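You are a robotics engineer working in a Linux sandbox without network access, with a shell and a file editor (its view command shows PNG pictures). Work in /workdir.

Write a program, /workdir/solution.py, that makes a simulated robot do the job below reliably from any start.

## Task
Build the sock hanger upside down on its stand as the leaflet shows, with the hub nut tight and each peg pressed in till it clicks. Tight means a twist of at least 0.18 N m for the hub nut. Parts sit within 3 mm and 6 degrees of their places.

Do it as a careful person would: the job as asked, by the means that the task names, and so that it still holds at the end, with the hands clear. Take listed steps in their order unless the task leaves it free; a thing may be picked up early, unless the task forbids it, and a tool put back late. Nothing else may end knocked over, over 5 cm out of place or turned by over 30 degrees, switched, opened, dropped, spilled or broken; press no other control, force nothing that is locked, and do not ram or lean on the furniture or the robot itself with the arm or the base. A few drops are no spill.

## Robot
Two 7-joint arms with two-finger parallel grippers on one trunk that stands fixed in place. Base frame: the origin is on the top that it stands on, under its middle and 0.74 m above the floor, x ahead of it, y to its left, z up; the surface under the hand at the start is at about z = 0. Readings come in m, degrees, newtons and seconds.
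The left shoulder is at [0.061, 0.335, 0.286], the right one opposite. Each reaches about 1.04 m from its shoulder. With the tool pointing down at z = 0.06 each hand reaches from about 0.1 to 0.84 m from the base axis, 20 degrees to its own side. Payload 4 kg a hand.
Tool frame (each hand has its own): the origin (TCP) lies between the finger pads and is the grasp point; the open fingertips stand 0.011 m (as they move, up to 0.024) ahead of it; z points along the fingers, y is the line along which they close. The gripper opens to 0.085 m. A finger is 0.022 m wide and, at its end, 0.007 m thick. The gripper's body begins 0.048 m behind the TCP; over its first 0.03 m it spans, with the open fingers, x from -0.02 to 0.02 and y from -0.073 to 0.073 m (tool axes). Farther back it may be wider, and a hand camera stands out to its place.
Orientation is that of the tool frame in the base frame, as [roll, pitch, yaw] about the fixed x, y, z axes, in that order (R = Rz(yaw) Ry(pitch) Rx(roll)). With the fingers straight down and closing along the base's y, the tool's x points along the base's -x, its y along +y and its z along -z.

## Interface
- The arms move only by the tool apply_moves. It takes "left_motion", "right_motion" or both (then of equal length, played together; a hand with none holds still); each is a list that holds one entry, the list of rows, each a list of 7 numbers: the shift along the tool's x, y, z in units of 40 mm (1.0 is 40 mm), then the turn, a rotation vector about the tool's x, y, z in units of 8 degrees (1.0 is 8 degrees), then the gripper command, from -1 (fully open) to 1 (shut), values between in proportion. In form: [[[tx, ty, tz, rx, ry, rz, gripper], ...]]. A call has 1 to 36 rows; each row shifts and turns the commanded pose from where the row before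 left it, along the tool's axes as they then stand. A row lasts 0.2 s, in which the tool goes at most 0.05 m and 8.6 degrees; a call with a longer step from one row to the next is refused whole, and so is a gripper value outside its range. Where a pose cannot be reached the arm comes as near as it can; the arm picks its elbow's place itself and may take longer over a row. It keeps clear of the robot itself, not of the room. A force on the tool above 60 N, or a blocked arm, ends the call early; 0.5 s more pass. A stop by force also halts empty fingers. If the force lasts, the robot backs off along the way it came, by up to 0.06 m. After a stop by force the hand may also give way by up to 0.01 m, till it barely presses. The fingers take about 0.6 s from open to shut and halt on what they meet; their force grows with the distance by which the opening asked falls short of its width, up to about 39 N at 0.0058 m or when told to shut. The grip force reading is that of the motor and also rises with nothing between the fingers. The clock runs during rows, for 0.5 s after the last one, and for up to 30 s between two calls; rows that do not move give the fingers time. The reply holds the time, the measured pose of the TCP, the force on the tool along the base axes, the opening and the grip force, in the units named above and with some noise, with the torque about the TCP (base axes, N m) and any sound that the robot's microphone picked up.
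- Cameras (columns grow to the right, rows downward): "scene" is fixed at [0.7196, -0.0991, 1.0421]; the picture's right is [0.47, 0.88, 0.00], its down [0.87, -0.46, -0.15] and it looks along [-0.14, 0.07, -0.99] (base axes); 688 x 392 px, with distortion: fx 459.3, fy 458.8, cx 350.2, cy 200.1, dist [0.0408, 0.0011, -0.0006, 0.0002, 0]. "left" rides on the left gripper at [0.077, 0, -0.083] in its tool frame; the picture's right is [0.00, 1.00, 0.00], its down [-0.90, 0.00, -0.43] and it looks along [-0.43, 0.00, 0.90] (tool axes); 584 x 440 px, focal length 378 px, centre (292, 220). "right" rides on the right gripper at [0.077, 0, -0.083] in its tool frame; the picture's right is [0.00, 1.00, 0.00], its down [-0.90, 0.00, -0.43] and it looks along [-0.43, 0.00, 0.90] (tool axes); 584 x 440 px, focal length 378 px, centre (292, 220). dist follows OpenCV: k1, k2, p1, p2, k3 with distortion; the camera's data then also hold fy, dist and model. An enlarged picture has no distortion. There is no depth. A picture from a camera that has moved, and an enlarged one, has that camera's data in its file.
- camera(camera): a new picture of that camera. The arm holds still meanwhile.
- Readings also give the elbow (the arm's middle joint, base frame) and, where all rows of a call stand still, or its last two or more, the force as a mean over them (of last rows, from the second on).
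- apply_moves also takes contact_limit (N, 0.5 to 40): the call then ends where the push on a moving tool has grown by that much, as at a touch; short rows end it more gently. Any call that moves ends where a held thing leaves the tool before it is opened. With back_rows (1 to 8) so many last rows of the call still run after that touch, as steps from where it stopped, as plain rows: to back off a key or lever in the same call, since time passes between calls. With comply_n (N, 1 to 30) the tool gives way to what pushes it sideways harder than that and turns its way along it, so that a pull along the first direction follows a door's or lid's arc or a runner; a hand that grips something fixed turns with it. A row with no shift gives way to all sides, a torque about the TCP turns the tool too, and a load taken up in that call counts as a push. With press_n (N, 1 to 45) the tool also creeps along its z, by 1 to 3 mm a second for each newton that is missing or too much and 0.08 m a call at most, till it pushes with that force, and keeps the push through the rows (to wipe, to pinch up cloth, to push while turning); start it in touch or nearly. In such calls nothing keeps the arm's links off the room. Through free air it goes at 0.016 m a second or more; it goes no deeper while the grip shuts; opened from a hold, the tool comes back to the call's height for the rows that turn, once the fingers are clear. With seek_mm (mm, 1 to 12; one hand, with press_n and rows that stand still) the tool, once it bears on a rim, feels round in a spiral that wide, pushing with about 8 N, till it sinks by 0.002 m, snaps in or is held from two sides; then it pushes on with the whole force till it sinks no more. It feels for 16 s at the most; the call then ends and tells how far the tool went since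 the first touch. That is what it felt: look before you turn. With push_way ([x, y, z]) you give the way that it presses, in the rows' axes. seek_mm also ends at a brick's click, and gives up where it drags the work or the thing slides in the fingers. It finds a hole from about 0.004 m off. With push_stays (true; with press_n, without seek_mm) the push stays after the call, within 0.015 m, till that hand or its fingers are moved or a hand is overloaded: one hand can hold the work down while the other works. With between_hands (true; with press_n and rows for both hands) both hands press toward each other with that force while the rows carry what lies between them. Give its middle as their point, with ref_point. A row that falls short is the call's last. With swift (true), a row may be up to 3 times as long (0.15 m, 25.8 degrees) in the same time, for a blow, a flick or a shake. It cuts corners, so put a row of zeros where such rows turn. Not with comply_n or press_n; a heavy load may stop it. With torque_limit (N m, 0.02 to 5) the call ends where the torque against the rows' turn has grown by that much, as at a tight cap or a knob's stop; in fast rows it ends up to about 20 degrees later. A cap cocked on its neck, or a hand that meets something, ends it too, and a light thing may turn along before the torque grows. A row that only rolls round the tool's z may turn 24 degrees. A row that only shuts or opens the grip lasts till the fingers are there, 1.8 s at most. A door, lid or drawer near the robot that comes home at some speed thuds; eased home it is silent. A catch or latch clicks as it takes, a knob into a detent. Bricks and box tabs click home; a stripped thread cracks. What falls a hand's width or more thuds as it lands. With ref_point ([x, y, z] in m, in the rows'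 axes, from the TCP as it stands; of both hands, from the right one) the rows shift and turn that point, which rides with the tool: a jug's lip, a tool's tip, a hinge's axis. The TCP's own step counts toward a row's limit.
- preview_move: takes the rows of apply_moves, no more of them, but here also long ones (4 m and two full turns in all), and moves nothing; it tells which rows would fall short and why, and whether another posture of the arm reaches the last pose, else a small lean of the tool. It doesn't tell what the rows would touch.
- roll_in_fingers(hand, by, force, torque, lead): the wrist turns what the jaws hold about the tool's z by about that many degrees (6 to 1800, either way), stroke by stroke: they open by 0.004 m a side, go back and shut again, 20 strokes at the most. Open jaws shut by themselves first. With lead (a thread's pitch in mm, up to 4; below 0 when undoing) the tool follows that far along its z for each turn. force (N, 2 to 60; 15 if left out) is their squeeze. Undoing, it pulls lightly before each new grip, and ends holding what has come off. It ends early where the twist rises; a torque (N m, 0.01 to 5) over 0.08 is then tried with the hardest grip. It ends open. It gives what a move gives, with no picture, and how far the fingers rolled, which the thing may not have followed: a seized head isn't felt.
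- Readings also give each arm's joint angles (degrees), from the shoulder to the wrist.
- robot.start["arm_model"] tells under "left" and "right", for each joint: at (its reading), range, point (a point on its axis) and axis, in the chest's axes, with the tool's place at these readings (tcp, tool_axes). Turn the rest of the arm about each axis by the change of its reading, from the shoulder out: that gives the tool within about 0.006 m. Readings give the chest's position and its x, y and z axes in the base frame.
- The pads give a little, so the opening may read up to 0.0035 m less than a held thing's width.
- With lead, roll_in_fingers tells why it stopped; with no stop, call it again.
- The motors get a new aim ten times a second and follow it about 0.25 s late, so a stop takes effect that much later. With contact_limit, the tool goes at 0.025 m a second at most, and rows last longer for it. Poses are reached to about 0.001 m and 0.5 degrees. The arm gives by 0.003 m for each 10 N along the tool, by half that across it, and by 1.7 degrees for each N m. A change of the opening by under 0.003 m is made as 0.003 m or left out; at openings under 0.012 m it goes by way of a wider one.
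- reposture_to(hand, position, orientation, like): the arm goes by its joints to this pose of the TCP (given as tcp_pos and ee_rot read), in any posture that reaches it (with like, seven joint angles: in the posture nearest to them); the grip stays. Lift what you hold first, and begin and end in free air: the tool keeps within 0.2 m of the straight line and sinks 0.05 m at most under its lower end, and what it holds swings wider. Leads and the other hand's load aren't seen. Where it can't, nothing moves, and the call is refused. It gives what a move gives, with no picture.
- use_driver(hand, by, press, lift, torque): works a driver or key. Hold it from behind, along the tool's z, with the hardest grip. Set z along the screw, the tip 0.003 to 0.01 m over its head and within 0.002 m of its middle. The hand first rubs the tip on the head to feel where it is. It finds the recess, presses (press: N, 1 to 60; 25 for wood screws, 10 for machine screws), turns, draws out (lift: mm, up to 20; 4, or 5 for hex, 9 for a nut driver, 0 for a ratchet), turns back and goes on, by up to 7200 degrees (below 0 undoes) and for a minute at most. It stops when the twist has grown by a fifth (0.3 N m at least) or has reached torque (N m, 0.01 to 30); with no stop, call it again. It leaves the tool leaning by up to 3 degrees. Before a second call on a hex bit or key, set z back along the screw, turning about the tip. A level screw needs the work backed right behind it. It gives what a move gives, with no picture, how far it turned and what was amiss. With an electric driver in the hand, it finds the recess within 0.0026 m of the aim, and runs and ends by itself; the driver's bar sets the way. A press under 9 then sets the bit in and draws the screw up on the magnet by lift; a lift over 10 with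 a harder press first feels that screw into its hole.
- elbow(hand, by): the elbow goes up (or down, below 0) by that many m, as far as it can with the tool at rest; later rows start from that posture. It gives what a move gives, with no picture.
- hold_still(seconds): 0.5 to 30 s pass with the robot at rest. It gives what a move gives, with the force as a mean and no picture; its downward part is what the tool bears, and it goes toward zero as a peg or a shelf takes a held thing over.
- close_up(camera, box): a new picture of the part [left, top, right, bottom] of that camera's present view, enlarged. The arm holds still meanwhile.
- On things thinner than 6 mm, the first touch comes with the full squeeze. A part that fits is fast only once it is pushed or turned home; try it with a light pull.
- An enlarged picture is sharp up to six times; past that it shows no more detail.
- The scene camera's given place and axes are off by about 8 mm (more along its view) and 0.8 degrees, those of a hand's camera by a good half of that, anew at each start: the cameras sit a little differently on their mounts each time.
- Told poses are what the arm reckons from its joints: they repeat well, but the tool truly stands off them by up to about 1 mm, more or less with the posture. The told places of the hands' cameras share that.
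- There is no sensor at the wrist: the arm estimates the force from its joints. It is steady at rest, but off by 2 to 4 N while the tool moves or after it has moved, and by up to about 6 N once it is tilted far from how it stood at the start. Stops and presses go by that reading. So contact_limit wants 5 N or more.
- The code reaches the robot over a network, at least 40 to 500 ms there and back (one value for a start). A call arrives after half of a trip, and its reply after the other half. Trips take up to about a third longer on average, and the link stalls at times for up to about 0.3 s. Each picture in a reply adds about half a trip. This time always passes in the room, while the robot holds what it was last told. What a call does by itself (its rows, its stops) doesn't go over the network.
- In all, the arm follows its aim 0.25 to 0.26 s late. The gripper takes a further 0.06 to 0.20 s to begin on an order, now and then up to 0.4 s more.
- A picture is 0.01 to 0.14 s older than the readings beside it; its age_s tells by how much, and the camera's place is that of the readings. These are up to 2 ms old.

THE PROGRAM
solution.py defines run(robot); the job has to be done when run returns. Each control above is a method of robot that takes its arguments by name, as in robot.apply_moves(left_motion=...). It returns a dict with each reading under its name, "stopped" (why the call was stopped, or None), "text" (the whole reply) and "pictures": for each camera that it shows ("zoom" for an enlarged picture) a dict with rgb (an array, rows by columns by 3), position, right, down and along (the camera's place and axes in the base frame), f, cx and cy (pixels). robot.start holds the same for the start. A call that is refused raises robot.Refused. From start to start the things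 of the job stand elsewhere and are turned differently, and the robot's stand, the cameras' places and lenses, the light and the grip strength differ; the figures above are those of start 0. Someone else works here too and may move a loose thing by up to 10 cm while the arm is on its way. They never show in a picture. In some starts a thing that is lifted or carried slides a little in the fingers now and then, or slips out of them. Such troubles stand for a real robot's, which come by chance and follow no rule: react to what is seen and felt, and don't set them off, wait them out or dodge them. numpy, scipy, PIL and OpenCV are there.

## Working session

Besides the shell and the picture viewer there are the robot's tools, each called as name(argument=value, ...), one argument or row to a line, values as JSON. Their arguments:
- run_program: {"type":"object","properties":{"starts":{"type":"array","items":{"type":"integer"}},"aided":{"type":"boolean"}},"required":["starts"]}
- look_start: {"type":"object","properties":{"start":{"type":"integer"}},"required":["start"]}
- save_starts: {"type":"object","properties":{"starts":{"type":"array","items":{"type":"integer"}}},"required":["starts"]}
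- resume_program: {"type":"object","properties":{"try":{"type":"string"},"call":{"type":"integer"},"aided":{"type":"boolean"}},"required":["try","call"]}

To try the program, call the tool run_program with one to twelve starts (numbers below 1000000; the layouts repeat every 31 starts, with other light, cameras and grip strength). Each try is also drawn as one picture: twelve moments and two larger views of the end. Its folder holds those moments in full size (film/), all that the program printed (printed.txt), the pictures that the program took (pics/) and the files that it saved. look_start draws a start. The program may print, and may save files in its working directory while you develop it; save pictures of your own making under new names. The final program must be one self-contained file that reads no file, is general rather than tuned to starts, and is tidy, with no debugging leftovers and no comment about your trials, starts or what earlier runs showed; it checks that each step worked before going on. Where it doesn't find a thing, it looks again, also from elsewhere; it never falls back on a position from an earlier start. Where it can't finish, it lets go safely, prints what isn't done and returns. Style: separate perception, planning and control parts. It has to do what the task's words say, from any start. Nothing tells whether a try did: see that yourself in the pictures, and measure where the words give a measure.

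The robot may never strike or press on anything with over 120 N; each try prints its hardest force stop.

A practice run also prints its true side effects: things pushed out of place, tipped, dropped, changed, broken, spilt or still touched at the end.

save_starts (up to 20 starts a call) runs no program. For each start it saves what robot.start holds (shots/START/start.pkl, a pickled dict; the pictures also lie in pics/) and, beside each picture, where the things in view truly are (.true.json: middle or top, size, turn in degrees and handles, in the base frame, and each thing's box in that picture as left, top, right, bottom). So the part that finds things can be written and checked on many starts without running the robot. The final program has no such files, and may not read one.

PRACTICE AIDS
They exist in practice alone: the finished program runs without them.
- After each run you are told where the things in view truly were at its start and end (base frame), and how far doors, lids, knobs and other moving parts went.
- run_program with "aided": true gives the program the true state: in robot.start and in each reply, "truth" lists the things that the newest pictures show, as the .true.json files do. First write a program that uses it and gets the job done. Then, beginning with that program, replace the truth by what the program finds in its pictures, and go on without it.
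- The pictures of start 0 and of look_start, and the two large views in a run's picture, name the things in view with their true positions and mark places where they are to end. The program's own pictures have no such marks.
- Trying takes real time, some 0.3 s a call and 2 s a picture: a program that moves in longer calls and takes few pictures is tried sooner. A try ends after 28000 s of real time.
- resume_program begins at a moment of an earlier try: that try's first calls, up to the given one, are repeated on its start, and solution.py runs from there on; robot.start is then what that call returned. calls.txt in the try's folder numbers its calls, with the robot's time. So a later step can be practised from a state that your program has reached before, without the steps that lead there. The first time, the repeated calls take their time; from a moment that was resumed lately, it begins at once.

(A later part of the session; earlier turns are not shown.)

```bash
cd /workdir; cat src/f_job.py
```

```text
# =============================================================================
# The job
# =============================================================================

PARKING = (0.45, 0.42, 0.33)
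UNSEEN = Solid([box(-2000, 2000, -2000, 2000, -50, 275)])
NUT_TORQUE = 0.4
PEG_FORCES = (36, 44)
ARM_PROBES_MM = ((0, 0), (0, 1), (0, -1), (1.2, 0), (-1.2, 0))
PEG_PROBES_MM = ((0.5, 0), (1.2, -1.5), (1.2, 1.5), (2.3, 0), (-1.6, 0), (-0.8, -1.6), (-0.8, 1.6), (-3.2, 0))
HOVER = {ARM: 30 * MM, NUT: 85 * MM, YELLOW_PEG: 32 * MM, RED_PEG: 32 * MM}
# Where to look for a part: places on the board, and the yaws that the tool may have there.
BAYS = [(*50 * MM * heading(yaw)[:2], [yaw]) for yaw in range(0, 360, 90)]
OPEN_GROUND = [(x, y, range(0, 360, 45)) for x in (0, -0.24, -0.4, 0.24, 0.4) for y in (-0.13, 0.13)]
SURE = 0.5
"""The least share of its edges that a part must show to count as found."""


class Job:
    def __init__(self, robot):
        self.link = Link(robot)
        self.hands = [Hand(self.link, side) for side in ("left", "right")]
        self.bench, self.boards, self.scene_camera = None, {}, None
        self.failed_grasps, self.setbacks = [], deque(maxlen=7)
        self.next_hands = self.hands
        self.doubts, self.silent_pushes = Doubts(), [0] * ARM.count
        self.nut_tight, self.unclicked, self.pegs_upright = False, set(), False

    def build(self):
        self.persist(self.find_the_bench)
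        for hand in self.hands:
            self.persist(self.calibrate, hand, attempts=3)
        self.persist(self.clear_the_stand, attempts=14)
        for _ in range(5):
            try:
                return self.assemble()
            except UpsideDown as finding:
                print(f"Undoing the nut: {finding}.")
                self.doubts.on_pins[finding.index] = 0.9
                self.undo_the_nut()
                self.turn_arms_over()
        raise Unfinished("the pegs do not click into one of the arms")

    def assemble(self):
        """The steps of the leaflet. The arms that may have tumbled over get their pegs first."""
        self.persist(self.turn_hub_to_its_stop)
        for _ in range(5):
            self.fit_all(ARM, range(ARM.count))
            self.turn_arms_over()
            if self.persist(self.check_the_arms):
                break
        if self.bench.lacking(ARM):
            raise Unfinished("the arms do not stay on their pins")
        self.fit_all(NUT, [0])
        self.persist(self.tighten_nut)
        self.persist(self.straighten)
        self.persist(self.clear_the_stand, attempts=14)
        for _ in range(3):
            for kind in PEG_HOLES:
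                self.fit_all(kind, sorted(range(kind.count), key=lambda index: -self.doubts.on_pins[index]))
            self.pegs_upright = self.persist(self.check_the_pegs, attempts=3)
            if self.pegs_upright:
                break

    def turn_arms_over(self):
        for index in range(ARM.count):
            if self.doubts.on_pins[index] > 0.5:
                self.persist(self.turn_arm_over, index)

    def undo_the_nut(self):
        for _ in range(3):
            self.persist(self.take_nut_off)
            self.persist(self.clear_the_stand, attempts=14)
            if (NUT, 0) not in self.bench.fitted:
                return
        raise Unfinished("the nut does not come off")

    def persist(self, step, *arguments, attempts=8):
        """Runs a step, and after a mishap runs it again with empty hands."""
        last = None
        for _ in range(attempts):
            try:
                self.empty_hands()
                if isinstance(last, Lost):
                    self.take_stock()
                return step(*arguments)
            except Mishap as mishap:
                last = mishap
                print(f"Trying again: {mishap}.")
        raise Unfinished(str(last))

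    def left_to_do(self):
        counts = {kind: self.bench.lacking(kind) if self.bench else kind.count for kind in KINDS}
        return ([f"fit {count} x {kind.name}" for kind, count in counts.items() if count]
                + ["tighten the hub nut"] * (not self.nut_tight)
                + [f"press {kind.name} {index + 1} in till it clicks" for kind, index in self.unclicked]
                + ["see that all pegs stand upright"] * (not self.pegs_upright))

    # ----- The two hands -----

    def partner(self, hand):
        return self.hands[hand is self.hands[0]]

    def obstacles(self):
        return self.bench.obstacles() if self.bench else UNSEEN

    def parking_pose(self, hand):
        place = np.multiply(PARKING, (1, np.sign(hand.reach.shoulder[1]), 1))
        return hand.easiest(tool_down(place, yaw) for yaw in range(0, 360, 10))

    def park(self, hand):
        goal = self.parking_pose(hand)
        if distance(hand.aim, goal) > 0.01:
            other = self.partner(hand)
            hand.travel(goal, Solid.union([self.obstacles(), other.body().at(other.tool)]))

    def hand_for(self, spot):
        """The hand that works most easily over a spot, with the other one out of its way."""
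        hand = min(self.hands, key=lambda hand: np.linalg.norm(hand.reach.shoulder - spot)
                   + 0.3 * np.linalg.norm(hand.aim[:3, 3] - spot))
        self.park(self.partner(hand))
        return hand

    def empty_hands(self):
        for hand in self.hands:
            if hand.load and hand.gap < 3 * MM:
                self.bench.suspect(hand.load.kind, hand.held().pose)
                self.leave_load(hand)
        for hand in self.hands:
            if hand.load:
                self.park(self.partner(hand))
                self.put_aside(hand)

    def leave_load(self, hand):
        if hand.load.kind is ARM:
            self.doubts.let_go(hand.held())
        hand.release()

    def set_down(self, hand):
        """Lowers a load that is over the board onto whatever is below it and lets go of it there."""
        if hand.load and beyond_board(hand.aim[:3, 3], self.bench.board) < 0:
            hand.feel(shift(z=-hand.aim[2, 3]) @ hand.aim)
            hand.release()
            hand.slide(hand.aim @ shift(z=-STANDOFF))

    def let_go(self):
        """Lays down whatever is held and takes both hands away."""
        self.next_hands = self.hands
        steps = [(self.empty_hands,)] * 2 + list(itertools.product((self.set_down, self.park), self.hands))
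        for step, *arguments in steps:
            try:
                step(*arguments)
            except Mishap as mishap:
                print(f"While letting go: {mishap}.")

    # ----- Finding things -----

    def scene_view(self):
        for hand in self.hands:
            self.park(hand)
        return View(self.link.call("camera", camera="scene")["pictures"]["scene"])

    def find_the_bench(self):
        view = scene = self.scene_view()
        board, score = find_board(view)
        for hand in self.hands:
            if score < SURE:
                hand.travel(tool_down((0.5, 0.4 * hand.reach.shoulder[1], 0.45), 180), UNSEEN)
                view = hand.view()
                board, score = find_board(view)
        if score < SURE:
            raise Mishap("the work board was not found")
        leaflet, _ = find_leaflet(view, board)
        level = flat_pose([*board[:2, 3], 0], yaw_of(board[:3, 0]))
        self.bench = Bench(level, level @ inverse(board) @ leaflet, level @ HUB_ON_BOARD)
        view.pose = level @ inverse(board) @ view.pose
        self.scene_camera = scene.pose
        self.note(view)
        for arm in self.candidates(ARM):
            self.doubts.first_seen(arm, level)

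    def note(self, view):
        bench = self.bench
        hidden_by = [EASEL.at(bench.leaflet), HUB.solid.at(bench.hub)]
        bench.note(view, find_parts(view, bench.board, hidden_by, bench.fitted.values()))

    def views_of_the_stand(self, hand, rise, aside):
        """Three views from above, a quarter turn apart, and one aslant."""
        bench = self.bench
        over = bench.hub[:3, 3] + rise * UP
        middle = min(range(0, 360, 10), key=lambda yaw: abs(hand.reach.roll(tool_down(over, yaw)))) + aside
        tools = sorted((tool_down(over, middle + side) for side in (-90, 0, 90)),
                       key=lambda tool: abs(hand.reach.roll(tool) - 90 * np.sign(hand.roll)))
        way = unit(-UP + 0.5 * unit((over - hand.reach.shoulder) * [1, 1, 0]))
        views = []
        for tool in tools + [frame(bench.hub[:3, 3] - (rise + 0.01) * way, way, tools[-1][:3, 0])]:
            hand.travel(tool, bench.obstacles(), FULL_OPENING)
            views.append(hand.view())
        return views

    def calibrate(self, hand):
        """Learns where the stand is and how the hand's camera sits on its mount."""
        bench = self.bench
        self.park(self.partner(hand))
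        for rise, aside in ((0.125, 0), (0.17, 35), (0.1, -35)):
            correction, board, hub, score = calibrate(self.views_of_the_stand(hand, rise, aside), bench.board)
            if score > SURE:
                break
        else:
            raise Mishap(f"the {hand.side} camera did not find the stand")
        if self.boards:
            hand.offset = (bench.board - board)[:3, 3]
            hand.aim, board, hub = (pose(hand.offset) @ place for place in (hand.aim, board, hub))
        change = board @ inverse(bench.board)
        bench.move_board(change)
        bench.leaflet, bench.hub, self.scene_camera = change @ bench.leaflet, hub, change @ self.scene_camera
        hand.correction, self.boards[hand] = correction, board

    def take_stock(self):
        """Finds the board and the hanger again, in case they have been pushed. Returns the view of them."""
        bench = self.bench
        hand, view = self.view_of_hanger(0.2)
        rough = search_pose(view, BOARD, self.boards[hand], 30 * MM, 2 * MM, (0, -2, 2), bench.fitted_solids())
        board, score = fit_pose([view], BOARD, rough, (2, 2, 0.5, 0, 0, 1), NEAR, bench.fitted_solids())
        if score > SURE:
            change = board @ inverse(self.boards[hand])
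            bench.move_board(change)
            self.boards = {who: change @ place for who, place in self.boards.items()}
        quarters = wrap(yaw_of(bench.hub[:3, 0]) - yaw_of((bench.board @ HUB_ON_BOARD)[:3, 0])) - bench.hub_yaw()
        shape, but = (CROSS, [ARM]) if (NUT, 0) in bench.fitted else (HUB, [])
        hub = search_pose(view, shape, bench.board @ HUB_ON_BOARD @ turn("z", quarters), 4 * MM, 1 * MM,
                          range(-6, 7), bench.fitted_solids(but))
        bench.move_hanger(hub @ inverse(bench.hub))
        return view

    def look_at(self, hand, spot, yaws=range(0, 360, 45), rise=0.12):
        bench = self.bench
        tool = plan_look(spot, yaws, hand.reach, hand.roll, bench, rise)
        if tool is None:
            raise Mishap(f"the {hand.side} hand finds no place to look from")
        hand.travel(tool, bench.obstacles(), FULL_OPENING)
        view = hand.view()
        board, score = fit_pose([view], BOARD, self.boards[hand], (1, 1, 0.5, 0, 0, 0.2), FINE, bench.fitted_solids())
        bench.board = board if score > SURE else self.boards[hand]
        self.note(view)
        return view

    def look_over(self, x, y, yaws, rise):
        """Looks at a place on the board, if the hand nearest to it can."""
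        bench = self.bench
        spot, yaws = apply(bench.board, (x, y, BOARD_TOP)), np.add(yaws, yaw_of(bench.board[:3, 0]))
        hand = self.hand_for(spot)
        if plan_look(spot, yaws, hand.reach, hand.roll, bench, rise) is not None:
            self.look_at(hand, spot, yaws, rise)

    def search(self, kind):
        """Looks for a missing part with the scene camera, then close by with the hands' cameras."""
        for rise in (0.16, 0.22, 0.12):
            from_above, view = self.take_stock(), self.scene_view()
            view.pose = self.scene_camera
            self.note(view)
            self.settle([from_above], self.seen_on_top(from_above, kind))
            for lookout in BAYS + OPEN_GROUND:
                if self.candidates(kind):
                    return
                self.look_over(*lookout, rise)
            self.setbacks.clear()
        if not self.candidates(kind):
            raise Unfinished(f"no loose {kind.name} was found")

    def setbacks_at(self, part, hand=None):
        return sum(kind is part.kind and spacing_on_plan(place, part.pose) < 25 * MM and hand in (None, who)
                   for kind, place, who in self.setbacks)

    def candidates(self, kind):
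        """The loose parts of a kind, without those that have been gone for too often in vain."""
        return [part for part in self.bench.loose if part.kind is kind and self.bench.lacking(kind)
                and self.setbacks_at(part) < (6 if part.score > 0.7 else 2)]

    def choose(self, parts, wanted_hands):
        """The easiest of the parts to go for, and the hand to do it. One on top of the hanger comes first."""
        def cost(hand, part):
            spot = part.pose[:3, 3]
            way = unit(-UP + 0.4 * unit((spot - hand.reach.shoulder) * [1, 1, 0]))
            upright, leaning = (hand.reach.strain(frame(spot, z, (1, 0, 0))) for z in (-UP, way))
            return (3 * upright + 30 * (min(upright, leaning) > 0.95) + 4 * (hand not in wanted_hands) - 10 * part.score
                    + 2 * self.setbacks_at(part, hand) + 2 * np.linalg.norm(hand.reach.shoulder - spot)
                    - 25 * part.lies_high())

        hand, part = min(itertools.product(self.hands, parts), key=lambda pair: cost(*pair))
        self.park(self.partner(hand))
        return hand, part

    def home_in(self, hand, part):
        """Looks at a part from close by, following it if it has moved. Returns the view and the place looked at."""
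        bench, kind = self.bench, part.kind
        for _ in range(3):
            level = part.level_frame()
            along_first = yaw_of(level[:3, 0]) + np.array([0, 180, 90, 270, 45, 225, 135, 315])
            view = self.look_at(hand, level[:3, 3], range(0, 360, 45) if kind is NUT else along_first)
            near = sorted((other for other in bench.loose if other.kind is kind and other is not part),
                          key=lambda other: spacing_on_plan(other.pose, level))
            if not near or not 45 * MM < spacing_on_plan(near[0].pose, level) < 0.14 or part in bench.loose:
                break
            part = near[0]
        return view, level

    def inspect(self, hand, part):
        """Locates a part exactly, and with it what lies round it. It may also lie on top of the hanger."""
        bench, kind = self.bench, part.kind
        self.setbacks.append((kind, part.pose, hand))
        view, level = self.home_in(hand, part)
        views = [view, hand.zoom(apply(level, box(-50, 50, -50, 50, 0, 0)), kind.footprint[0] / 5)]
        close = [other for other in bench.loose
                 if spacing_on_plan(other.pose, level) < (other.kind.footprint[0] + kind.footprint[0]) / 2 + 20 * MM]
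< truncated lines 318-646 >
...round its place, till it sinks onto the pin. Returns whether it did."""
        seat = self.bench.seat(ARM, index)
        for probe in ARM_PROBES_MM:
            over = pose(seat[:3, :2] @ probe * MM) @ tool
            hand.slide(shift(z=15 * MM) @ over, exact=True)
            if hand.feel(shift(z=-2 * MM) @ over, 4 * MM) < 5.5 * MM:
                break
        else:
            hand.slide(shift(z=HOVER[ARM]) @ tool)
            return False
        self.doubts.on_pins[index] = self.doubts.in_hand
        hand.release()
        hand.slide(shift(z=45 * MM) @ over)
        hub_top = apply(self.bench.hub, box(-36, 36, -36, 36, 0, 0))
        view = hand.zoom(np.vstack([apply(seat, ARM_BODY), hub_top]), 5 * MM)
        if not self.arm_on_pin(view, index):
            raise Mishap("the arm does not lie true on its pin")
        return True

    def view_of_hanger(self, height=0.15):
        hand = self.hand_for(self.bench.hub[:3, 3])
        hand.travel(self.over_hub(hand, height), self.bench.obstacles(), FULL_OPENING)
        return hand, hand.view()

    def grip_arm(self, place):
        """Shuts a hand on the outer half of the arm that lies at about that place. Returns the hand."""
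        hand = self.hand_for(place[:3, 3])
        tool = hand.easiest(place @ shift(x=38 * MM) @ ARM.grips[0] @ turn("z", flip) for flip in (0, 180))
        hand.travel(shift(z=STANDOFF) @ tool, self.bench.obstacles(), ARM.width + 2 * RELEASE)
        hand.slide(shift(z=14 * MM) @ tool, exact=True)
        if hand.feel(tool) > 3.5 * MM or not hand.shut_on(ARM.width):
            hand.release()
            hand.slide(shift(z=STANDOFF) @ tool)
            raise Mishap("the fingers missed the arm")
        return hand

    def check_the_arms(self):
        """Returns whether all arms lie true. Those that lie askew on their pins are nudged into line."""
        bench = self.bench
        _, view = self.view_of_hanger()
        self.refit_hub(view)
        if not all([self.arm_on_pin(view, index) for index in range(ARM.count)]):
            return False
        if abs(bench.hub_slack()) > 1:
            self.turn_hub_to_its_stop()
            return False
        askew = [index for index in range(ARM.count)
                 if angle(bench.fitted[ARM, index].pose, bench.seat(ARM, index)) > 1.3]
        for index in askew:
            hand = self.grip_arm(bench.seat(ARM, index))
            bench.fitted[ARM, index].pose = bench.seat(ARM, index)
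            hand.release()
            hand.slide(shift(z=STANDOFF) @ hand.aim)
        return not askew

    def turn_arm_over(self, index):
        """One hand lifts an arm off its pin; the other takes it from below and lays it back."""
        bench = self.bench
        _, view = self.view_of_hanger()
        self.refit_hub(view)
        if (ARM, index) in bench.fitted and self.arm_on_pin(view, index):
            hand = self.grip_arm(bench.fitted[ARM, index].pose)
            arm = bench.fitted.pop((ARM, index))
            self.doubts.in_hand = 1 - self.doubts.on_pins[index]
            hand.load = Load(ARM, inverse(hand.tool) @ arm.pose @ turn("x", 180), ARM.width)
            hand.slide(shift(z=HOVER[ARM]) @ hand.aim)
            self.hand_over(hand, self.partner(hand))
            self.seat_load(self.partner(hand), index)

    def start_nut(self, hand, _index, tool):
        """Sets the nut on the stud and gives it its first turns."""
        tool = NUT_ON_STUD @ inverse(NUT_ON_HUB) @ tool
        hand.slide(shift(z=8 * MM) @ tool, exact=True)
        hand.feel(shift(z=-4 * MM) @ tool, 6 * MM)
        hand.load = None
        hand.screw(720, NUT_TORQUE)
        if self.nut_on_stud(hand) is None:
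            raise Lost("the nut did not take the thread")
        return True

    def nut_on_stud(self, hand):
        """Lifts the open fingers and looks. Returns the nut if it sits on the stud."""
        bench = self.bench
        hand.set_opening(NUT.width + 2 * RELEASE)
        hand.slide(shift(z=30 * MM) @ hand.aim)
        bench.fitted.pop((NUT, 0), None)
        seat = bench.hub @ NUT_ON_HUB @ shift(z=3 * MM)
        nut = self.sighting(hand.zoom(NUT.solid.at(seat).corners), NUT, seat, (1.5, 1.5, 4, 2, 2, 0))
        if nut.score > SURE and bench.take_as_fitted(nut):
            return nut
        bench.suspect(NUT, seat)
        return None

    def straddle_nut(self, hand):
        nut = self.bench.fitted[NUT, 0].pose
        tool = pose(nut[:3, 3] + NUT.grips[0][:3, 3], self.over_hub(hand, 0.04)[:3, :3])
        hand.travel(shift(z=STANDOFF) @ tool, self.bench.obstacles(), NUT.width + RELEASE)
        hand.slide(shift(z=18 * MM) @ tool, exact=True)
        if hand.feel(tool) > 4 * MM:
            hand.slide(shift(z=STANDOFF) @ tool)
            raise Mishap("the fingers missed the nut")

    def tighten_nut(self):
        bench = self.bench
        for _ in range(6):
            if (NUT, 0) not in bench.fitted:
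                self.fit(NUT, 0)
            hand = self.hand_for(bench.hub[:3, 3])
            self.straddle_nut(hand)
            tight = ("twist" in hand.screw(720, NUT_TORQUE) and hand.shut_on(NUT.width)
                     and hand.turn_against(25, NUT_TORQUE))
            nut = self.nut_on_stud(hand)
            if tight and nut and nut.pose[2, 3] - bench.seat(NUT, 0)[2, 3] < 3 * MM:
                self.nut_tight = True
                print("The hub nut is tight.")
                return
        self.take_nut_off()
        raise Lost("the nut does not come tight")

    def take_nut_off(self):
        bench = self.bench
        self.nut_tight = False
        self.take_stock()
        for _ in range(8):
            if (NUT, 0) not in bench.fitted:
                return
            hand = self.hand_for(bench.hub[:3, 3])
            self.straddle_nut(hand)
            hand.screw(-1080, 3 * NUT_TORQUE)
            bench.move_hanger(bench.hub @ turn("z", HUB_PLAY - bench.hub_yaw()) @ inverse(bench.hub))
            if hand.gap > NUT.width + 3 * MM:
                self.nut_on_stud(hand)
            elif hand.shut_on(NUT.width):
                del bench.fitted[NUT, 0]
                hand.load = Load(NUT, inverse(NUT.grips[0]), NUT.width)
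                hand.slide(shift(z=STANDOFF) @ hand.aim)
                self.put_aside(hand)
        raise Mishap("the nut does not come off")

    def straighten(self):
        """Turns the fastened hanger by its nut until the arms lie along the stand."""
        bench = self.bench
        for _ in range(4):
            hand, view = self.view_of_hanger(0.13)
            self.refit_arms(view, range(ARM.count))
            by = bench.arms_yaw()
            if abs(by) < 0.7:
                return
            self.straddle_nut(hand)
            if hand.shut_on(NUT.width):
                hand.turn_against(by, 0.15)
                bench.move_hanger(bench.hub @ turn("z", -by) @ inverse(bench.hub))
            hand.release()
            hand.slide(shift(z=STANDOFF) @ hand.aim)

    def peg_height(self, hand, kind, index):
        """How far a peg stands above its seat; infinite if none is seen there."""
        seat = self.bench.seat(kind, index)
        view = hand.zoom(apply(seat, np.vstack([PEG_BODY, box(-30, 30, -30, 30, 30, 30)])))
        with suppress(Lost):
            self.refit_arms(view, [index], [kind.solid.at(seat)])
        seat = self.bench.seat(kind, index)
        peg = max((self.sighting(view, kind, shift(z=rise * MM) @ seat, (0.4, 0.4, 3, 1, 1, 6)) for rise in (0, 5, 9)),
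                  key=lambda peg: peg.score)
        return peg.pose[2, 3] - seat[2, 3] if peg.score > 0.4 else np.inf

    def find_hole(self, hand, tool):
        """Touches down with the stem till it sinks into the hole. Returns the peg's height over its seat, or None.

        A picture tells depth only roughly. A stem that touches early is farther along the camera's
        line of sight than it seemed, so the search goes on from nearer to the camera.
        """
        def touch(probe):
            over = pose(toward_camera[:3, :2] @ probe * MM) @ tool
            hand.slide(shift(z=PEG_STEM + 7 * MM) @ over, exact=True)
            return hand.feel(shift(z=-PEG_STEM) @ over, 2 * PEG_STEM + 4 * MM) - PEG_STEM

        sight = (tool @ CAMERA_ON_TOOL)[:3, 3] - apply(tool @ hand.load.in_hand, PEG_HALF_LENGTH * UP)
        toward_camera, probe = turn("z", yaw_of(sight)), (0, 0)
        heights = {probe: touch(probe)}
        ahead = np.clip((heights[probe] - PEG_STEM) / MM * np.hypot(*sight[:2]) / sight[2], 0, 2)
        untried = [(x + ahead, y) for x, y in PEG_PROBES_MM]
        while heights[probe] > (sunk := max(PEG_STEM - 0.6 * MM, max(heights.values()) - 1.6 * MM)):
            probe = min(heights, key=heights.get)
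            if heights[probe] > sunk:
                if not untried:
                    hand.slide(shift(z=HOVER[hand.load.kind]) @ tool)
                    return None
                probe = untried.pop(0)
            heights[probe] = touch(probe)
        return heights[probe]

    def push_on_peg(self, hand, seat):
        """Presses on the end of a standing peg with the shut fingers. Returns whether it clicked."""
        tool = frame(seat[:3, 3] + (PEG_HALF_LENGTH + fingertip(0)) * UP, -UP, hand.aim[:3, 0])
        hand.travel(shift(z=STANDOFF) @ tool, self.bench.obstacles(), 0.0)
        clicked = hand.feel(shift(z=-3 * MM) @ tool, PEG_STEM + 6 * MM) > 1 * MM and hand.press(PEG_FORCES[-1], -UP)
        hand.slide(shift(z=STANDOFF) @ tool)
        return clicked

    def draw_peg_out(self, hand, index):
        """Lifts the held peg. Returns whether it came out; if the hanger came along, sets that down again."""
        arm, down, lift = self.bench.fitted[ARM, index], hand.aim, 10 * MM
        hand.slide(shift(z=lift) @ down)
        view = hand.zoom(arm.solid().corners)
        screens = self.bench.fitted_solids(but=[ARM]) + [hand.held().solid()]
        seen, _ = max((fit_pose([view], ARM.shape, shift(z=rise) @ arm.pose, (0.3, 1.5, 4, 1, 1, 1), FINE, screens)
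                       for rise in (0, lift / 2, lift)), key=lambda fit: fit[1])
        if seen[2, 3] - arm.pose[2, 3] < 0.4 * lift:
            hand.slide(shift(z=HOVER[hand.load.kind]) @ down)
            return True
        hand.feel(down)
        return False

    def press_peg(self, hand, index, tool):
        bench, kind = self.bench, hand.load.kind
        self.link.heard_click()
        touched_at = self.find_hole(hand, tool)
        if touched_at is None:
            return False
        clicked = any(hand.press(force, -UP) for force in PEG_FORCES)
        if not clicked:
            sunk = min(touched_at, self.peg_height(hand, kind, index)) < 3 * MM
            if self.draw_peg_out(hand, index):
                self.silent_pushes[index] += sunk and (YELLOW_PEG, index) not in bench.fitted
                if self.silent_pushes[index] == 2:
                    self.silent_pushes[index] = 0
                    raise UpsideDown(index)
                return False
        overlap = apply(inverse(hand.load.in_hand), fingertip(kind.width) * UP)[2] + PEG_HALF_LENGTH
        hand.release()
        hand.slide(shift(z=overlap + 16 * MM) @ tool)
        height = self.peg_height(hand, kind, index)
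        peg = Part(kind, bench.seat(kind, index), 0.6)
        if not clicked and height == np.inf:
            bench.suspect(kind, peg.pose)
            raise Lost(f"the {kind.name} is not in its hole")
        bench.fitted[kind, index] = peg
        if not clicked or 5 * MM < height < np.inf:
            clicked = self.push_on_peg(hand, peg.pose) or clicked
        self.unclicked.discard((kind, index))
        if not clicked:
            self.unclicked.add((kind, index))
        return True

    def leaning_pegs(self, hand, index):
        """Looks at an arm from close by. Returns those of its pegs that are not seen to stand upright."""
        bench = self.bench
        middle = bench.fitted[ARM, index].pose @ shift(x=20 * MM)
        tool = hand.easiest(middle @ tool_down((0, 0, 0.11), yaw) for yaw in (90, -90))
        hand.travel(tool, bench.obstacles(), FULL_OPENING)
        view = hand.zoom(apply(middle, box(-60, 60, -15, 15, 0, 65)))
        self.refit_arms(view, [index])
        pegs = [fit_standing_peg(view, kind, bench.seat(kind, index), bench.fitted_solids([bench.fitted[kind, index]]))
                for kind in PEG_HOLES]
        return [peg for peg in pegs if peg.score < SURE or angle_between(peg.pose[:3, 2], -UP) > 3.3
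                or distance(peg.pose, bench.seat(peg.kind, index)) > 2.2 * MM]

    def set_upright(self, hand, peg, index):
        """Shuts the jaws across a peg's top, which brings it over its hole. Returns whether the peg is there.

        One that was far out may have worked up in its hole, and is pressed home once more.
        """
        seat = self.bench.seat(peg.kind, index)
        top = apply(inverse(seat) @ peg.pose, (0, 0, -PEG_HALF_LENGTH))[:2]
        across = np.abs(top).argmax()
        sweep = np.clip(top[across], -16 * MM, 16 * MM)
        top[across] -= sweep
        spot = apply(seat, (*top, 8 * MM - PEG_HALF_LENGTH - fingertip(peg.kind.width)))
        tool = hand.easiest(frame(spot, -UP, way * seat[:3, 1 - across]) for way in (1, -1))
        hand.travel(shift(z=STANDOFF) @ tool, self.bench.obstacles(), peg.kind.width + RELEASE + 2 * abs(sweep))
        hand.slide(shift(z=14 * MM) @ tool, exact=True)
        is_there = True
        if hand.feel(tool) < 3 * MM:
            is_there = hand.shut_on(peg.kind.width) or hand.gap > 5 * MM
            was_far_out = distance(peg.pose, seat) > 3 * MM
            if is_there and was_far_out and np.linalg.norm(top) < 6 * MM and hand.press(PEG_FORCES[0], -UP):
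                self.unclicked.discard((peg.kind, index))
            hand.release()
        hand.slide(shift(z=STANDOFF) @ tool)
        return is_there

    def check_the_pegs(self):
        """Rights the pegs that lean in their holes. Returns whether all are still in them."""
        bench, leaning = self.bench, []
        for index in range(ARM.count):
            hand = self.hand_for(bench.fitted[ARM, index].pose[:3, 3])
            for _ in range(6):
                pegs = self.leaning_pegs(hand, index)
                if not pegs:
                    break
                if not self.set_upright(hand, pegs[0], index):
                    bench.suspect(pegs[0].kind, bench.fitted.pop((pegs[0].kind, index)).pose)
                    return False
            leaning += pegs
        self.straighten()
        if leaning:
            raise Mishap(f"a {leaning[0].kind.name} does not stand upright")
        return True


def run(robot):
    job = Job(robot)
    try:
        job.build()
    except Unfinished as reason:
        print(f"Stopped because {reason}.")
    job.let_go()
    left = job.left_to_do()
    print(f"Not done: {', '.join(left)}." if left else "The sock hanger is built.")
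```

```bash
cd /workdir; sed -n 316,650p src/f_job.py
```

```text
        close = [other for other in bench.loose
                 if spacing_on_plan(other.pose, level) < (other.kind.footprint[0] + kind.footprint[0]) / 2 + 20 * MM]
        bench.loose = [other for other in bench.loose if other not in close]
        rough = [other for other in close if not other.lies_high()]
        if spacing_on_plan(level, bench.hub) < 0.18:
            rough += self.seen_on_top(view, kind)
        found = [other for other in self.settle(views, rough) if other.kind is kind]
        if not found and kind is NUT:
            # White on a pale table is easily overlooked, but its outline cannot be mistaken.
            found = self.settle(views, [Part(NUT, level @ NUT.lies[0])])
        found = [other for other in found if other in bench.loose]
        if not found:
            raise Mishap(f"no loose {kind.name} lies where one was expected")
        return min(found, key=lambda other: spacing_on_plan(other.pose, level))

    def settle(self, views, rough_parts):
        """Locates rough parts exactly and enters those that prove real, as loose or as fitted. Returns them."""
        bench, found = self.bench, []
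        supports, screens = bench.supports(), bench.close_screens()
        located = [locate(views, rough, supports, screens) for rough in rough_parts]
        for part in sorted(located, key=lambda part: -part.score):
            if (part.score > SURE + 0.1 * part.lies_high() and is_at_rest(part, supports)
                    and not any(are_rivals(part, other, views[0].eye) for other in found)):
                found.append(part)
        bench.loose += [part for part in found if not bench.take_as_fitted(part)]
        return found

    def seen_on_top(self, view, kind):
        """Rough places of the parts of a kind, if they lie on top of the hanger."""
        bench = self.bench
        return [part for part in find_parts(view, bench.board, [], bench.fitted.values(), ON_HANGER)
                if part.kind is kind and spacing_on_plan(part.pose, bench.hub) < 0.14]

    # ----- Handling -----

    def pick(self, hand, part, for_fitting):
        """Grasps a located part and lifts it. One that is hemmed in is drawn clear instead."""
        bench = self.bench
        obstacles = bench.obstacles(but=part)
        grasp = plan_grasp(part, obstacles, hand.reach, hand.roll, 19, self.failed_grasps, for_fitting)
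        if grasp is None or (grasp.difficulty > 10 and self.setbacks_at(part) < 3):
            drag = plan_drag(part, bench, hand.reach, hand.roll)
            if drag:
                self.drag(hand, *drag)
                raise Mishap(f"the {part.kind.name} had to be drawn clear first")
        if grasp is None:
            raise Mishap(f"the {hand.side} hand finds no grasp on the {part.kind.name}")
        tool = self.approach(hand, part, grasp.tool, grasp.opening)
        self.failed_grasps.append(tool)
        short = hand.feel(tool)
        if short > 3.5 * MM or not hand.shut_on(grasp.load.width):
            hand.set_opening(grasp.opening)
            hand.slide(tool @ shift(z=-STANDOFF))
            raise Mishap(f"the fingers missed the {part.kind.name}")
        self.failed_grasps.pop()
        bench.loose.remove(part)
        if part.kind is ARM:
            self.doubts.picked_up(part)
        hand.load = Load(part.kind, shift(z=short) @ grasp.load.in_hand, grasp.load.width)
        hand.slide(hand.aim @ shift(z=-STANDOFF))

    def approach(self, hand, part, tool, opening):
        """Stops short of a tool pose on a part and looks once more, if it shows. Returns that pose, corrected."""
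        shape, screens = part.kind.shape, self.bench.close_screens()
        hand.travel(tool @ shift(z=-STANDOFF), self.obstacles(), opening)
        view = hand.zoom(part.solid().corners)
        if edge_count(view, shape, part.pose, screens) > 0.3 * edge_count(view, shape, part.pose) + 40:
            spread = (2, 2, 0.3, 0, 0, 2 * (part.kind is not NUT))
            seen, score = fit_pose([view], shape, part.pose, spread, FINE, screens, SAME)
            if score < 0.42 or distance(seen, part.pose) > 4 * MM:
                self.failed_grasps.append(tool)
                raise Mishap(f"the {part.kind.name} has moved")
            tool, part.pose = seen @ inverse(part.pose) @ tool, seen
        hand.slide(tool @ shift(z=-0.6 * STANDOFF), exact=True)
        return tool

    def drag(self, hand, tool, pull):
        hand.travel(tool @ shift(z=-STANDOFF), self.obstacles(), 0.0)
        hand.slide(shift(z=5 * MM) @ tool, exact=True)
        if 1.5 * MM < hand.feel(shift(z=-9 * MM) @ tool, 12 * MM) < 13 * MM:
            hand.wipe(pull, 9)
        hand.slide(hand.aim @ shift(z=-STANDOFF))

    def put_aside(self, hand):
        """Lays the load on a free spot, from where it can be grasped anew."""
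        bench = self.bench
        next_reaches = [other.reach for other in self.next_hands]
        tool = plan_put_aside(hand.load, hand.aim, bench, hand.reach, hand.roll, next_reaches)
        if tool is None:
            raise Mishap(f"there is no room to lay down the {hand.load.kind.name}")
        hand.travel(shift(z=STANDOFF) @ tool, bench.obstacles())
        hand.feel(shift(z=-12 * MM) @ tool, 16 * MM)
        bench.loose.append(hand.held())
        self.leave_load(hand)
        hand.slide(hand.aim @ shift(z=-STANDOFF))

    def check_load(self, hand, view):
        """Follows the load in the jaws. Where their opening says that a peg has rolled, the picture decides."""
        held = hand.load
        load, score = fit_load(view, hand.tool, held)
        if held.kind in PEG_HOLES and (hand.gap > FLANK_GAP) != (held.width > FLANK_GAP):
            width = PEG_WEDGE if hand.gap > FLANK_GAP else held.kind.width
            rolled, its_score = fit_load(view, hand.tool, Load(held.kind, held.in_hand @ turn("z", 90), width))
            if its_score > score - 0.04:
                load, score = rolled, its_score
        if score < 0.45:
            raise Mishap(f"the {load.kind.name} does not sit in the {hand.side} hand as it should")
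        hand.load = load

    def hold_out(self, giver, taker):
        """Brings the load between the hands and looks at it. Returns the tool pose that takes it."""
        for _ in range(2):
            plan = plan_handover(giver.load, giver.reach, taker.reach, giver.roll, taker.roll, giver.aim, self.bench)
            if plan is None:
                break
            tool, planned = plan
            giver.travel(tool, self.obstacles())
            self.check_load(giver, giver.zoom(giver.held().solid().corners))
            options = [option for option in taking_poses(giver.load) if angle(option, planned) < 35]
            if options:
                return giver.tool @ options[0]
        raise Mishap(f"the {giver.load.kind.name} needs another grip")

    def hand_over(self, giver, taker):
        kind, grip = giver.load.kind, self.hold_out(giver, taker)
        obstacles = Solid.union([self.obstacles(), giver.body().at(giver.tool)])
        taker.travel(grip @ shift(z=-40 * MM), obstacles, kind.width + RECEIVE)
        in_hand, short = inverse(grip) @ giver.held().pose, taker.feel(grip)
        if short > 4 * MM or not taker.shut_on(kind.width):
            taker.set_opening(kind.width + RECEIVE)
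            taker.slide(grip @ shift(z=-60 * MM))
            raise Mishap(f"the {taker.side} hand missed the {kind.name}")
        taker.load = Load(kind, shift(z=short) @ in_hand, kind.width)
        giver.release()
        giver.slide(giver.aim @ shift(z=-60 * MM))
        self.park(giver)

    def take_flat(self, hand, arm):
        """Passes an arm that stands on edge to the other hand, which can lay it flat.

        One that has tipped over the board's edge has its upper face turned away from the board.
        """
        if arm.pose[:3, 2] @ (arm.pose - self.bench.board)[:3, 3] < 0:
            arm.pose = arm.pose @ turn("x", 180)
        self.pick(hand, arm, for_fitting=True)
        self.hand_over(hand, self.partner(hand))

    def fetch(self, kind, index):
        """Returns a hand that holds a part of that kind, ready for its seat."""
        seat = self.bench.seat(kind, index)
        strains = {hand: hand.reach.strain(shift(z=HOVER[kind]) @ seat @ kind.grips[0]) for hand in self.hands}
        fitters = [hand for hand in self.hands if strains[hand] <= max(0.8, min(strains.values()))]
        self.next_hands = [self.partner(hand) for hand in fitters] if kind in PEG_HOLES else fitters
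        if not self.candidates(kind):
            self.search(kind)
        hand, part = self.choose(self.candidates(kind), self.next_hands)
        part = self.inspect(hand, part)
        if part.is_on_edge():
            self.take_flat(hand, part)
            raise Mishap("the arm stood on edge")
        self.pick(hand, part, for_fitting=hand in self.next_hands)
        if is_ready(hand.load) and hand in fitters:
            return hand
        if self.partner(hand) not in fitters:
            raise Mishap(f"the {kind.name} needs another grip")
        self.hand_over(hand, self.partner(hand))
        return self.partner(hand)

    def is_hemmed_in(self, part, most_cost):
        """Whether a part lies in the finished hanger's place, or would be hard to grasp beside it."""
        obstacles = Solid.union([self.bench.fixed(), HANGER.at(self.bench.board @ HUB_ON_BOARD)])
        return part.lies_high() or not any(plan_grasp(part, obstacles, hand.reach, 0.0, most_cost)
                                           for hand in self.hands)

    def may_be_hemmed_in(self, part):
        ways = (Part(part.kind, part.level_frame() @ turn("z", end) @ part.kind.lies[0]) for end in (0, 180))
        return spacing_on_plan(part.pose, self.bench.hub) < 0.19 and any(self.is_hemmed_in(way, 3.5) for way in ways)

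    def clear_the_stand(self):
        """Moves aside the pegs and the nut that lie on or close to the stand, or hidden between its walls."""
        passed, unseen_bays = [], list(BAYS)
        self.next_hands = self.hands
        while True:
            fresh = [part for kind in (NUT, *PEG_HOLES) for part in self.candidates(kind)
                     if all(spacing_on_plan(part.pose, place) > 12 * MM for place in passed)]
            doubtful = [part for part in fresh if self.may_be_hemmed_in(part)]
            passed += [part.pose for part in fresh if part not in doubtful]
            if doubtful:
                hand, part = self.choose(doubtful, self.hands)
                part = self.inspect(hand, part)
                if self.is_hemmed_in(part, 5.0):
                    self.pick(hand, part, for_fitting=False)
                    self.put_aside(hand)
                    part = self.bench.loose[-1]
                passed.append(part.pose)
            elif unseen_bays:
                self.look_over(*unseen_bays.pop(), 0.16)
            else:
                return

    # ----- Fitting -----

    def refit_hub(self, view, hidden_by=()):
        """Follows the hub. Seen close to its stop, it is taken to stand there."""
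        bench = self.bench
        screens = bench.fitted_solids() + list(hidden_by)
        hub, score = max((fit_pose([view], HUB, bench.hub @ turn("z", by), (2, 2, 0.3, 0, 0, 2), NEAR, screens)
                          for by in (0, -4, 4)), key=lambda fit: fit[1] - angle(fit[0], bench.hub) / 60)
        if score < 0.25:
            raise Lost("the hub was not made out")
        bench.hub = hub
        if abs(bench.hub_slack()) < 3:
            at_stop = hub @ turn("z", -bench.hub_slack())
            bench.hub, _ = fit_pose([view], HUB, at_stop, (1, 1, 0.3, 0, 0, 0), FINE, screens)

    def over_hub(self, hand, height):
        """The easiest upright tool pose on the hub's axis, with the jaws between the arms."""
        tools = [self.bench.hub @ tool_down((0, 0, height), yaw) for yaw in range(45, 360, 90)]
        return min(tools, key=lambda tool: hand.reach.effort(tool, 0.5 * hand.roll))

    def turn_hub_to_its_stop(self):
        """Takes up the hub's play in its stand, so that tightening the nut will not twist it under the arms."""
        bench = self.bench
        hand = self.hand_for(bench.hub[:3, 3])
        height = 13.5 * MM + fingertip(8 * MM)
        hand.travel(shift(z=STANDOFF) @ self.over_hub(hand, height), bench.obstacles(), 30 * MM)
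        self.refit_hub(hand.zoom(HUB.solid.at(bench.hub).corners))
        tool = self.over_hub(hand, height)
        hand.slide(shift(z=12 * MM) @ tool, exact=True)
        turned = hand.feel(tool) < 3 * MM and hand.shut_on(8 * MM)
        if turned:
            hand.turn_against(bench.hub_slack() + 3, 0.25)
            bench.move_hanger(bench.hub @ turn("z", -bench.hub_slack()) @ inverse(bench.hub))
        hand.set_opening(30 * MM)
        hand.slide(shift(z=STANDOFF) @ hand.aim)
        self.refit_hub(hand.zoom(HUB.solid.at(bench.hub).corners))
        if not turned or abs(bench.hub_slack()) > 4:
            raise Mishap("the hub did not turn to its stop")

    def fit_all(self, kind, indices):
        for index in indices:
            if (kind, index) not in self.bench.fitted:
                self.persist(self.fit, kind, index, attempts=20)
                print(f"Fitted {kind.name} {kind.count - self.bench.lacking(kind)} of {kind.count}.")

    def fit(self, kind, index):
        if (kind, index) in self.bench.fitted:
            return
        if kind in PEG_HOLES and abs(self.bench.arms_yaw()) > 2:
            self.straighten()
        self.seat_load(self.fetch(kind, index), index)
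        self.setbacks.clear()

    def seat_load(self, hand, index):
        kind = hand.load.kind
        seat_it = {ARM: self.lay_arm, NUT: self.start_nut}.get(kind, self.press_peg)
        if not any(seat_it(hand, index, self.line_up(hand, index)) for _ in range(3)):
            self.bench.suspect(kind, self.bench.seat(kind, index))
            raise Lost(f"the {kind.name} does not go onto its seat")

    def seat_for(self, hand, index):
        """The seat of the held part; of a round part's seats, the one easiest for the arm."""
        kind, in_hand = hand.load.kind, hand.load.in_hand
        turns = {ARM: [0], NUT: range(0, 360, 15)}.get(kind, (0, 180))
        seats = [self.bench.seat(kind, index) @ turn("z", by) for by in turns]
        seats = [seat for seat in seats if self.has_room(hand, seat @ inverse(in_hand))]
        if not seats:
            raise Mishap(f"the {kind.name} cannot be fitted in this grip")
        roll = 0.0 if kind is NUT else hand.roll
        return min(seats, key=lambda seat: min(hand.reach.effort(seat @ inverse(in_hand), roll), 9)
                   + angle(seat, hand.held().pose) / 900)

    def has_room(self, hand, tool):
        """Whether the fingers keep off the hanger as they press in a peg and let go of it."""
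        return hand.load.kind not in PEG_HOLES or all(
            self.bench.fixed().gap(gripper(hand.load.width + more).at(tool)) > 1 * MM for more in (0, RELEASE))

    def line_up(self, hand, index):
        """Hovers over the seat and sees it and the held part in one picture. Returns the tool pose that seats it."""
        bench, kind = self.bench, hand.load.kind
        seat = self.seat_for(hand, index)
        on_seat = inverse(bench.seat(kind, index)) @ seat
        hand.travel(shift(z=HOVER[kind]) @ seat @ inverse(hand.load.in_hand), bench.obstacles())
        if kind in PEG_HOLES:
            below = apply(seat, box(-35, 35, -35, 35, 30, 30))
        else:
            below = HUB.solid.at(bench.hub).corners.reshape(-1, 3)
        view = hand.zoom(np.vstack([below, hand.held().solid().corners.reshape(-1, 3)]), 5 * MM)
        self.check_load(hand, view)
        if kind in PEG_HOLES:
            self.refit_arms(view, [index], [hand.held().solid()])
        else:
            self.refit_hub(view, [hand.held().solid()])
        tool = bench.seat(kind, index) @ on_seat @ inverse(hand.load.in_hand)
        is_askew = kind in PEG_HOLES and hand.gap > FLANK_GAP
        if is_askew or not is_ready(hand.load) or not self.has_room(hand, tool):
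            raise Mishap(f"the {kind.name} has slid in the fingers")
        return tool

    def refit_arms(self, view, indices, hidden_by=()):
        """Follows some of the fastened arms, and with them the whole hanger."""
        bench, places = self.bench, {}
        screens = bench.fitted_solids(but=[ARM]) + list(hidden_by)
        for index, by in itertools.product(indices, (0, -2.5, 2.5, -5, 5)):
            if index not in places:
                guess = bench.hub @ turn("z", by) @ inverse(bench.hub) @ bench.fitted[ARM, index].pose
                seen, score = fit_pose([view], ARM.shape, guess, (2, 2, 0.2, 0, 0, 1), NEAR[1:], screens)
                if score > 0.55:
                    places[index] = seen
        if 2 * len(places) < len(indices):
            raise Lost("the arms were not made out")
        bench.move_arms(places)

    def sighting(self, view, kind, seat, spread, but=None):
        """A part as it is seen near its seat."""
        return Part(kind, *fit_pose([view], kind.shape, seat, spread, NEAR[1:], self.bench.fitted_solids([but])))

    def arm_on_pin(self, view, index):
        """Looks whether an arm lies flat on that pin, and enters what it finds."""
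        bench = self.bench
        bench.fitted.pop((ARM, index), None)
        seat, pin = bench.seat(ARM, index), shift(x=PIN_HOLE * MM)
        for by in (0, -4, 4, -8, 8):
            arm = self.sighting(view, ARM, seat @ pin @ turn("z", by) @ inverse(pin), (2, 2, 2, 1, 2, 2))
            if arm.score > 0.6 and bench.take_as_fitted(arm):
                return True
        bench.suspect(ARM, seat)
        return False

    def lay_arm(self, hand, index, tool):
        """Lowers the held arm, at and round its place, till it sinks onto the pin. Returns whether it did."""
        seat = self.bench.seat(ARM, index)
        for probe in ARM_PROBES_MM:
            over = pose(seat[:3, :2] @ probe * MM) @ tool
            hand.slide(shift(z=15 * MM) @ over, exact=True)
```

```bash
cd /workdir; grep -n "class Doubts" -A60 src/d_planning.py; cat runs/030_start245/printed.txt; ls runs/030_start245; sed -n 300,350p runs/030_start245/calls.txt | cut -c1-220
```

```text
126:class Doubts:
127-    """The chance that each arm lies on its back: its two faces look alike, but pegs click into only one."""
128-
129-    def __init__(self):
130-        self.loose, self.in_hand, self.on_pins = [], 0.0, [0.0] * ARM.count
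131-
132-    def first_seen(self, arm, board):
133-        """An arm that lies well clear of the board has most likely toppled off its edge and rolled over."""
134-        self.loose.append((25 * MM, arm.pose, 0.8 * ramp(beyond_board(arm.pose[:3, 3], board), 10 * MM, 26 * MM)))
135-
136-    def picked_up(self, arm):
137-        near = [k for k, (radius, place, _) in enumerate(self.loose) if spacing_on_plan(place, arm.pose) < radius]
138-        chance = self.loose.pop(min(near, key=lambda k: self.loose[k][0]))[2] if near else 0.1
139-        self.in_hand = 0.4 if arm.is_on_edge() else chance
140-
141-    def let_go(self, arm):
142-        """The farther an arm falls, the less is known of where it lands and how."""
143-        chance = self.in_hand if arm.pose[2, 2] > -0.5 else 1 - self.in_hand
144-        fall = ramp(arm.pose[2, 3] - ON_BOARD, 20 * MM, 100 * MM)
145-        self.loose.append((25 * MM + 0.1 * fall, arm.pose, chance + 0.6 * fall * (0.5 - chance)))
146-
147-
148-class Reach:
149-    """Where one arm can bring its tool with the elbow up, and how its last joint then stands."""
150-
151-    def __init__(self, start, side):
152-        model, chest = start["arm_model"][side], pose(start["chest position"], np.transpose(start["chest axes"]))
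153-        self.zeros, self.points = np.array(model["at"]), apply(chest, model["point"])
154-        self.axes = unit(model["axis"]) @ chest[:3, :3].T
155-        self.tool_zero = chest @ pose(model["tcp"], np.transpose(model["tool_axes"]))
156-        self.shoulder = self.points[1]
157-        links = np.diff([*self.points[[1, 3, 5]], self.tool_zero[:3, 3]], axis=0)
158-        self.upper, self.fore, self.hand = np.linalg.norm(links, axis=1)
159-        wrist_axis, roll_axis = self.axes[5:] @ self.tool_zero[:3, :3]
160-        self.roll_sense = np.sign(roll_axis[2])
161-        self.roll_zero = self.zeros[6] + self.roll_sense * yaw_of(wrist_axis)
162-
163-    def tool_at(self, joints):
164-        """The tool's pose at the given joint angles."""
165-        moved = SAME
166-        for point, axis, by in zip(self.points, self.axes, joints - self.zeros):
167-            moved = moved @ twist([*point, *axis * by]) @ pose(-point)
168-        return moved @ self.tool_zero
169-
170-    def joints_at(self, tool):
171-        """Places of the elbow and the wrist."""
172-        wrist = tool[:3, 3] - self.hand * tool[:3, 2]
173-        span, way = np.linalg.norm(wrist - self.shoulder), unit(wrist - self.shoulder)
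174-        along = (span ** 2 + self.upper ** 2 - self.fore ** 2) / (2 * span)
175-        rise = np.sqrt(max(self.upper ** 2 - along ** 2, 0.0))
176-        return self.shoulder + along * way + rise * unit(UP - way * way[2]), wrist
177-
178-    def strain(self, tool):
179-        """0 for an easy pose, up to 1 at the limit of the arm or where the wrist would flip over."""
180-        elbow, wrist = self.joints_at(tool)
181-        span = np.linalg.norm(wrist - self.shoulder) / (self.upper + self.fore)
182-        bend = angle_between(wrist - elbow, tool[:3, 2])
183-        wring = angle_between(np.cross(elbow - self.shoulder, wrist - elbow), np.cross(wrist - elbow, tool[:3, 2]))
184-        return float(ramp(np.array([span, span, bend, bend, wring]),
185-                          np.array([0.86, 0.48, 95, 35, 95]), np.array([0.98, 0.37, 115, 12, 125])).max())
186-
Trying again: the yellow peg has moved.
Trying again: no loose yellow peg lies where one was expected.
Trying again: the yellow peg had to be drawn clear first.
Fitted arm 1 of 4.
Fitted arm 2 of 4.
Fitted arm 3 of 4.
Fitted arm 4 of 4.
Fitted hub nut 1 of 1.
The hub nut is tight.
Fitted yellow peg 1 of 4.
Fitted yellow peg 2 of 4.
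Fitted yellow peg 3 of 4.
Fitted yellow peg 4 of 4.
Fitted red peg 1 of 4.
Fitted red peg 2 of 4.
Fitted red peg 3 of 4.
Fitted red peg 4 of 4.
Not done: press yellow peg 4 in till it clicks, press red peg 4 in till it clicks.
calls.txt
film
film.png
pics
printed.txt
solution.py
300 830.5 s apply_moves
301 831.7 s apply_moves
302 832.8 s apply_moves
303 834.5 s apply_moves
304 835.7 s apply_moves
305 836.9 s apply_moves
306 841.7 s apply_moves
307 842.0 s close_up
308 846.0 s apply_moves
309 847.2 s apply_moves
310 849.9 s apply_moves
311 851.2 s apply_moves
312 852.5 s apply_moves
313 853.9 s apply_moves
314 856.2 s apply_moves
315 860.6 s apply_moves
316 860.9 s close_up
317 862.3 s apply_moves
318 863.5 s apply_moves
319 864.7 s apply_moves
320 866.7 s apply_moves
321 869.2 s apply_moves
322 870.2 s apply_moves
323 871.2 s apply_moves
324 873.6 s apply_moves
325 874.6 s apply_moves
326 875.6 s apply_moves
327 875.9 s close_up
328 877.3 s apply_moves
329 878.5 s apply_moves
330 878.9 s close_up
331 880.5 s apply_moves
332 882.1 s apply_moves
333 883.5 s apply_moves
334 884.7 s apply_moves
335 885.0 s close_up
336 886.4 s apply_moves
337 888.7 s apply_moves
338 891.1 s apply_moves
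339 892.1 s apply_moves
340 893.1 s apply_moves
341 894.1 s apply_moves
342 895.3 s apply_moves
343 897.6 s apply_moves
344 897.9 s camera
345 899.3 s close_up
346 902.5 s apply_moves
347 902.9 s close_up
348 904.2 s apply_moves
349 905.5 s apply_moves
350 906.7 s apply_moves
```

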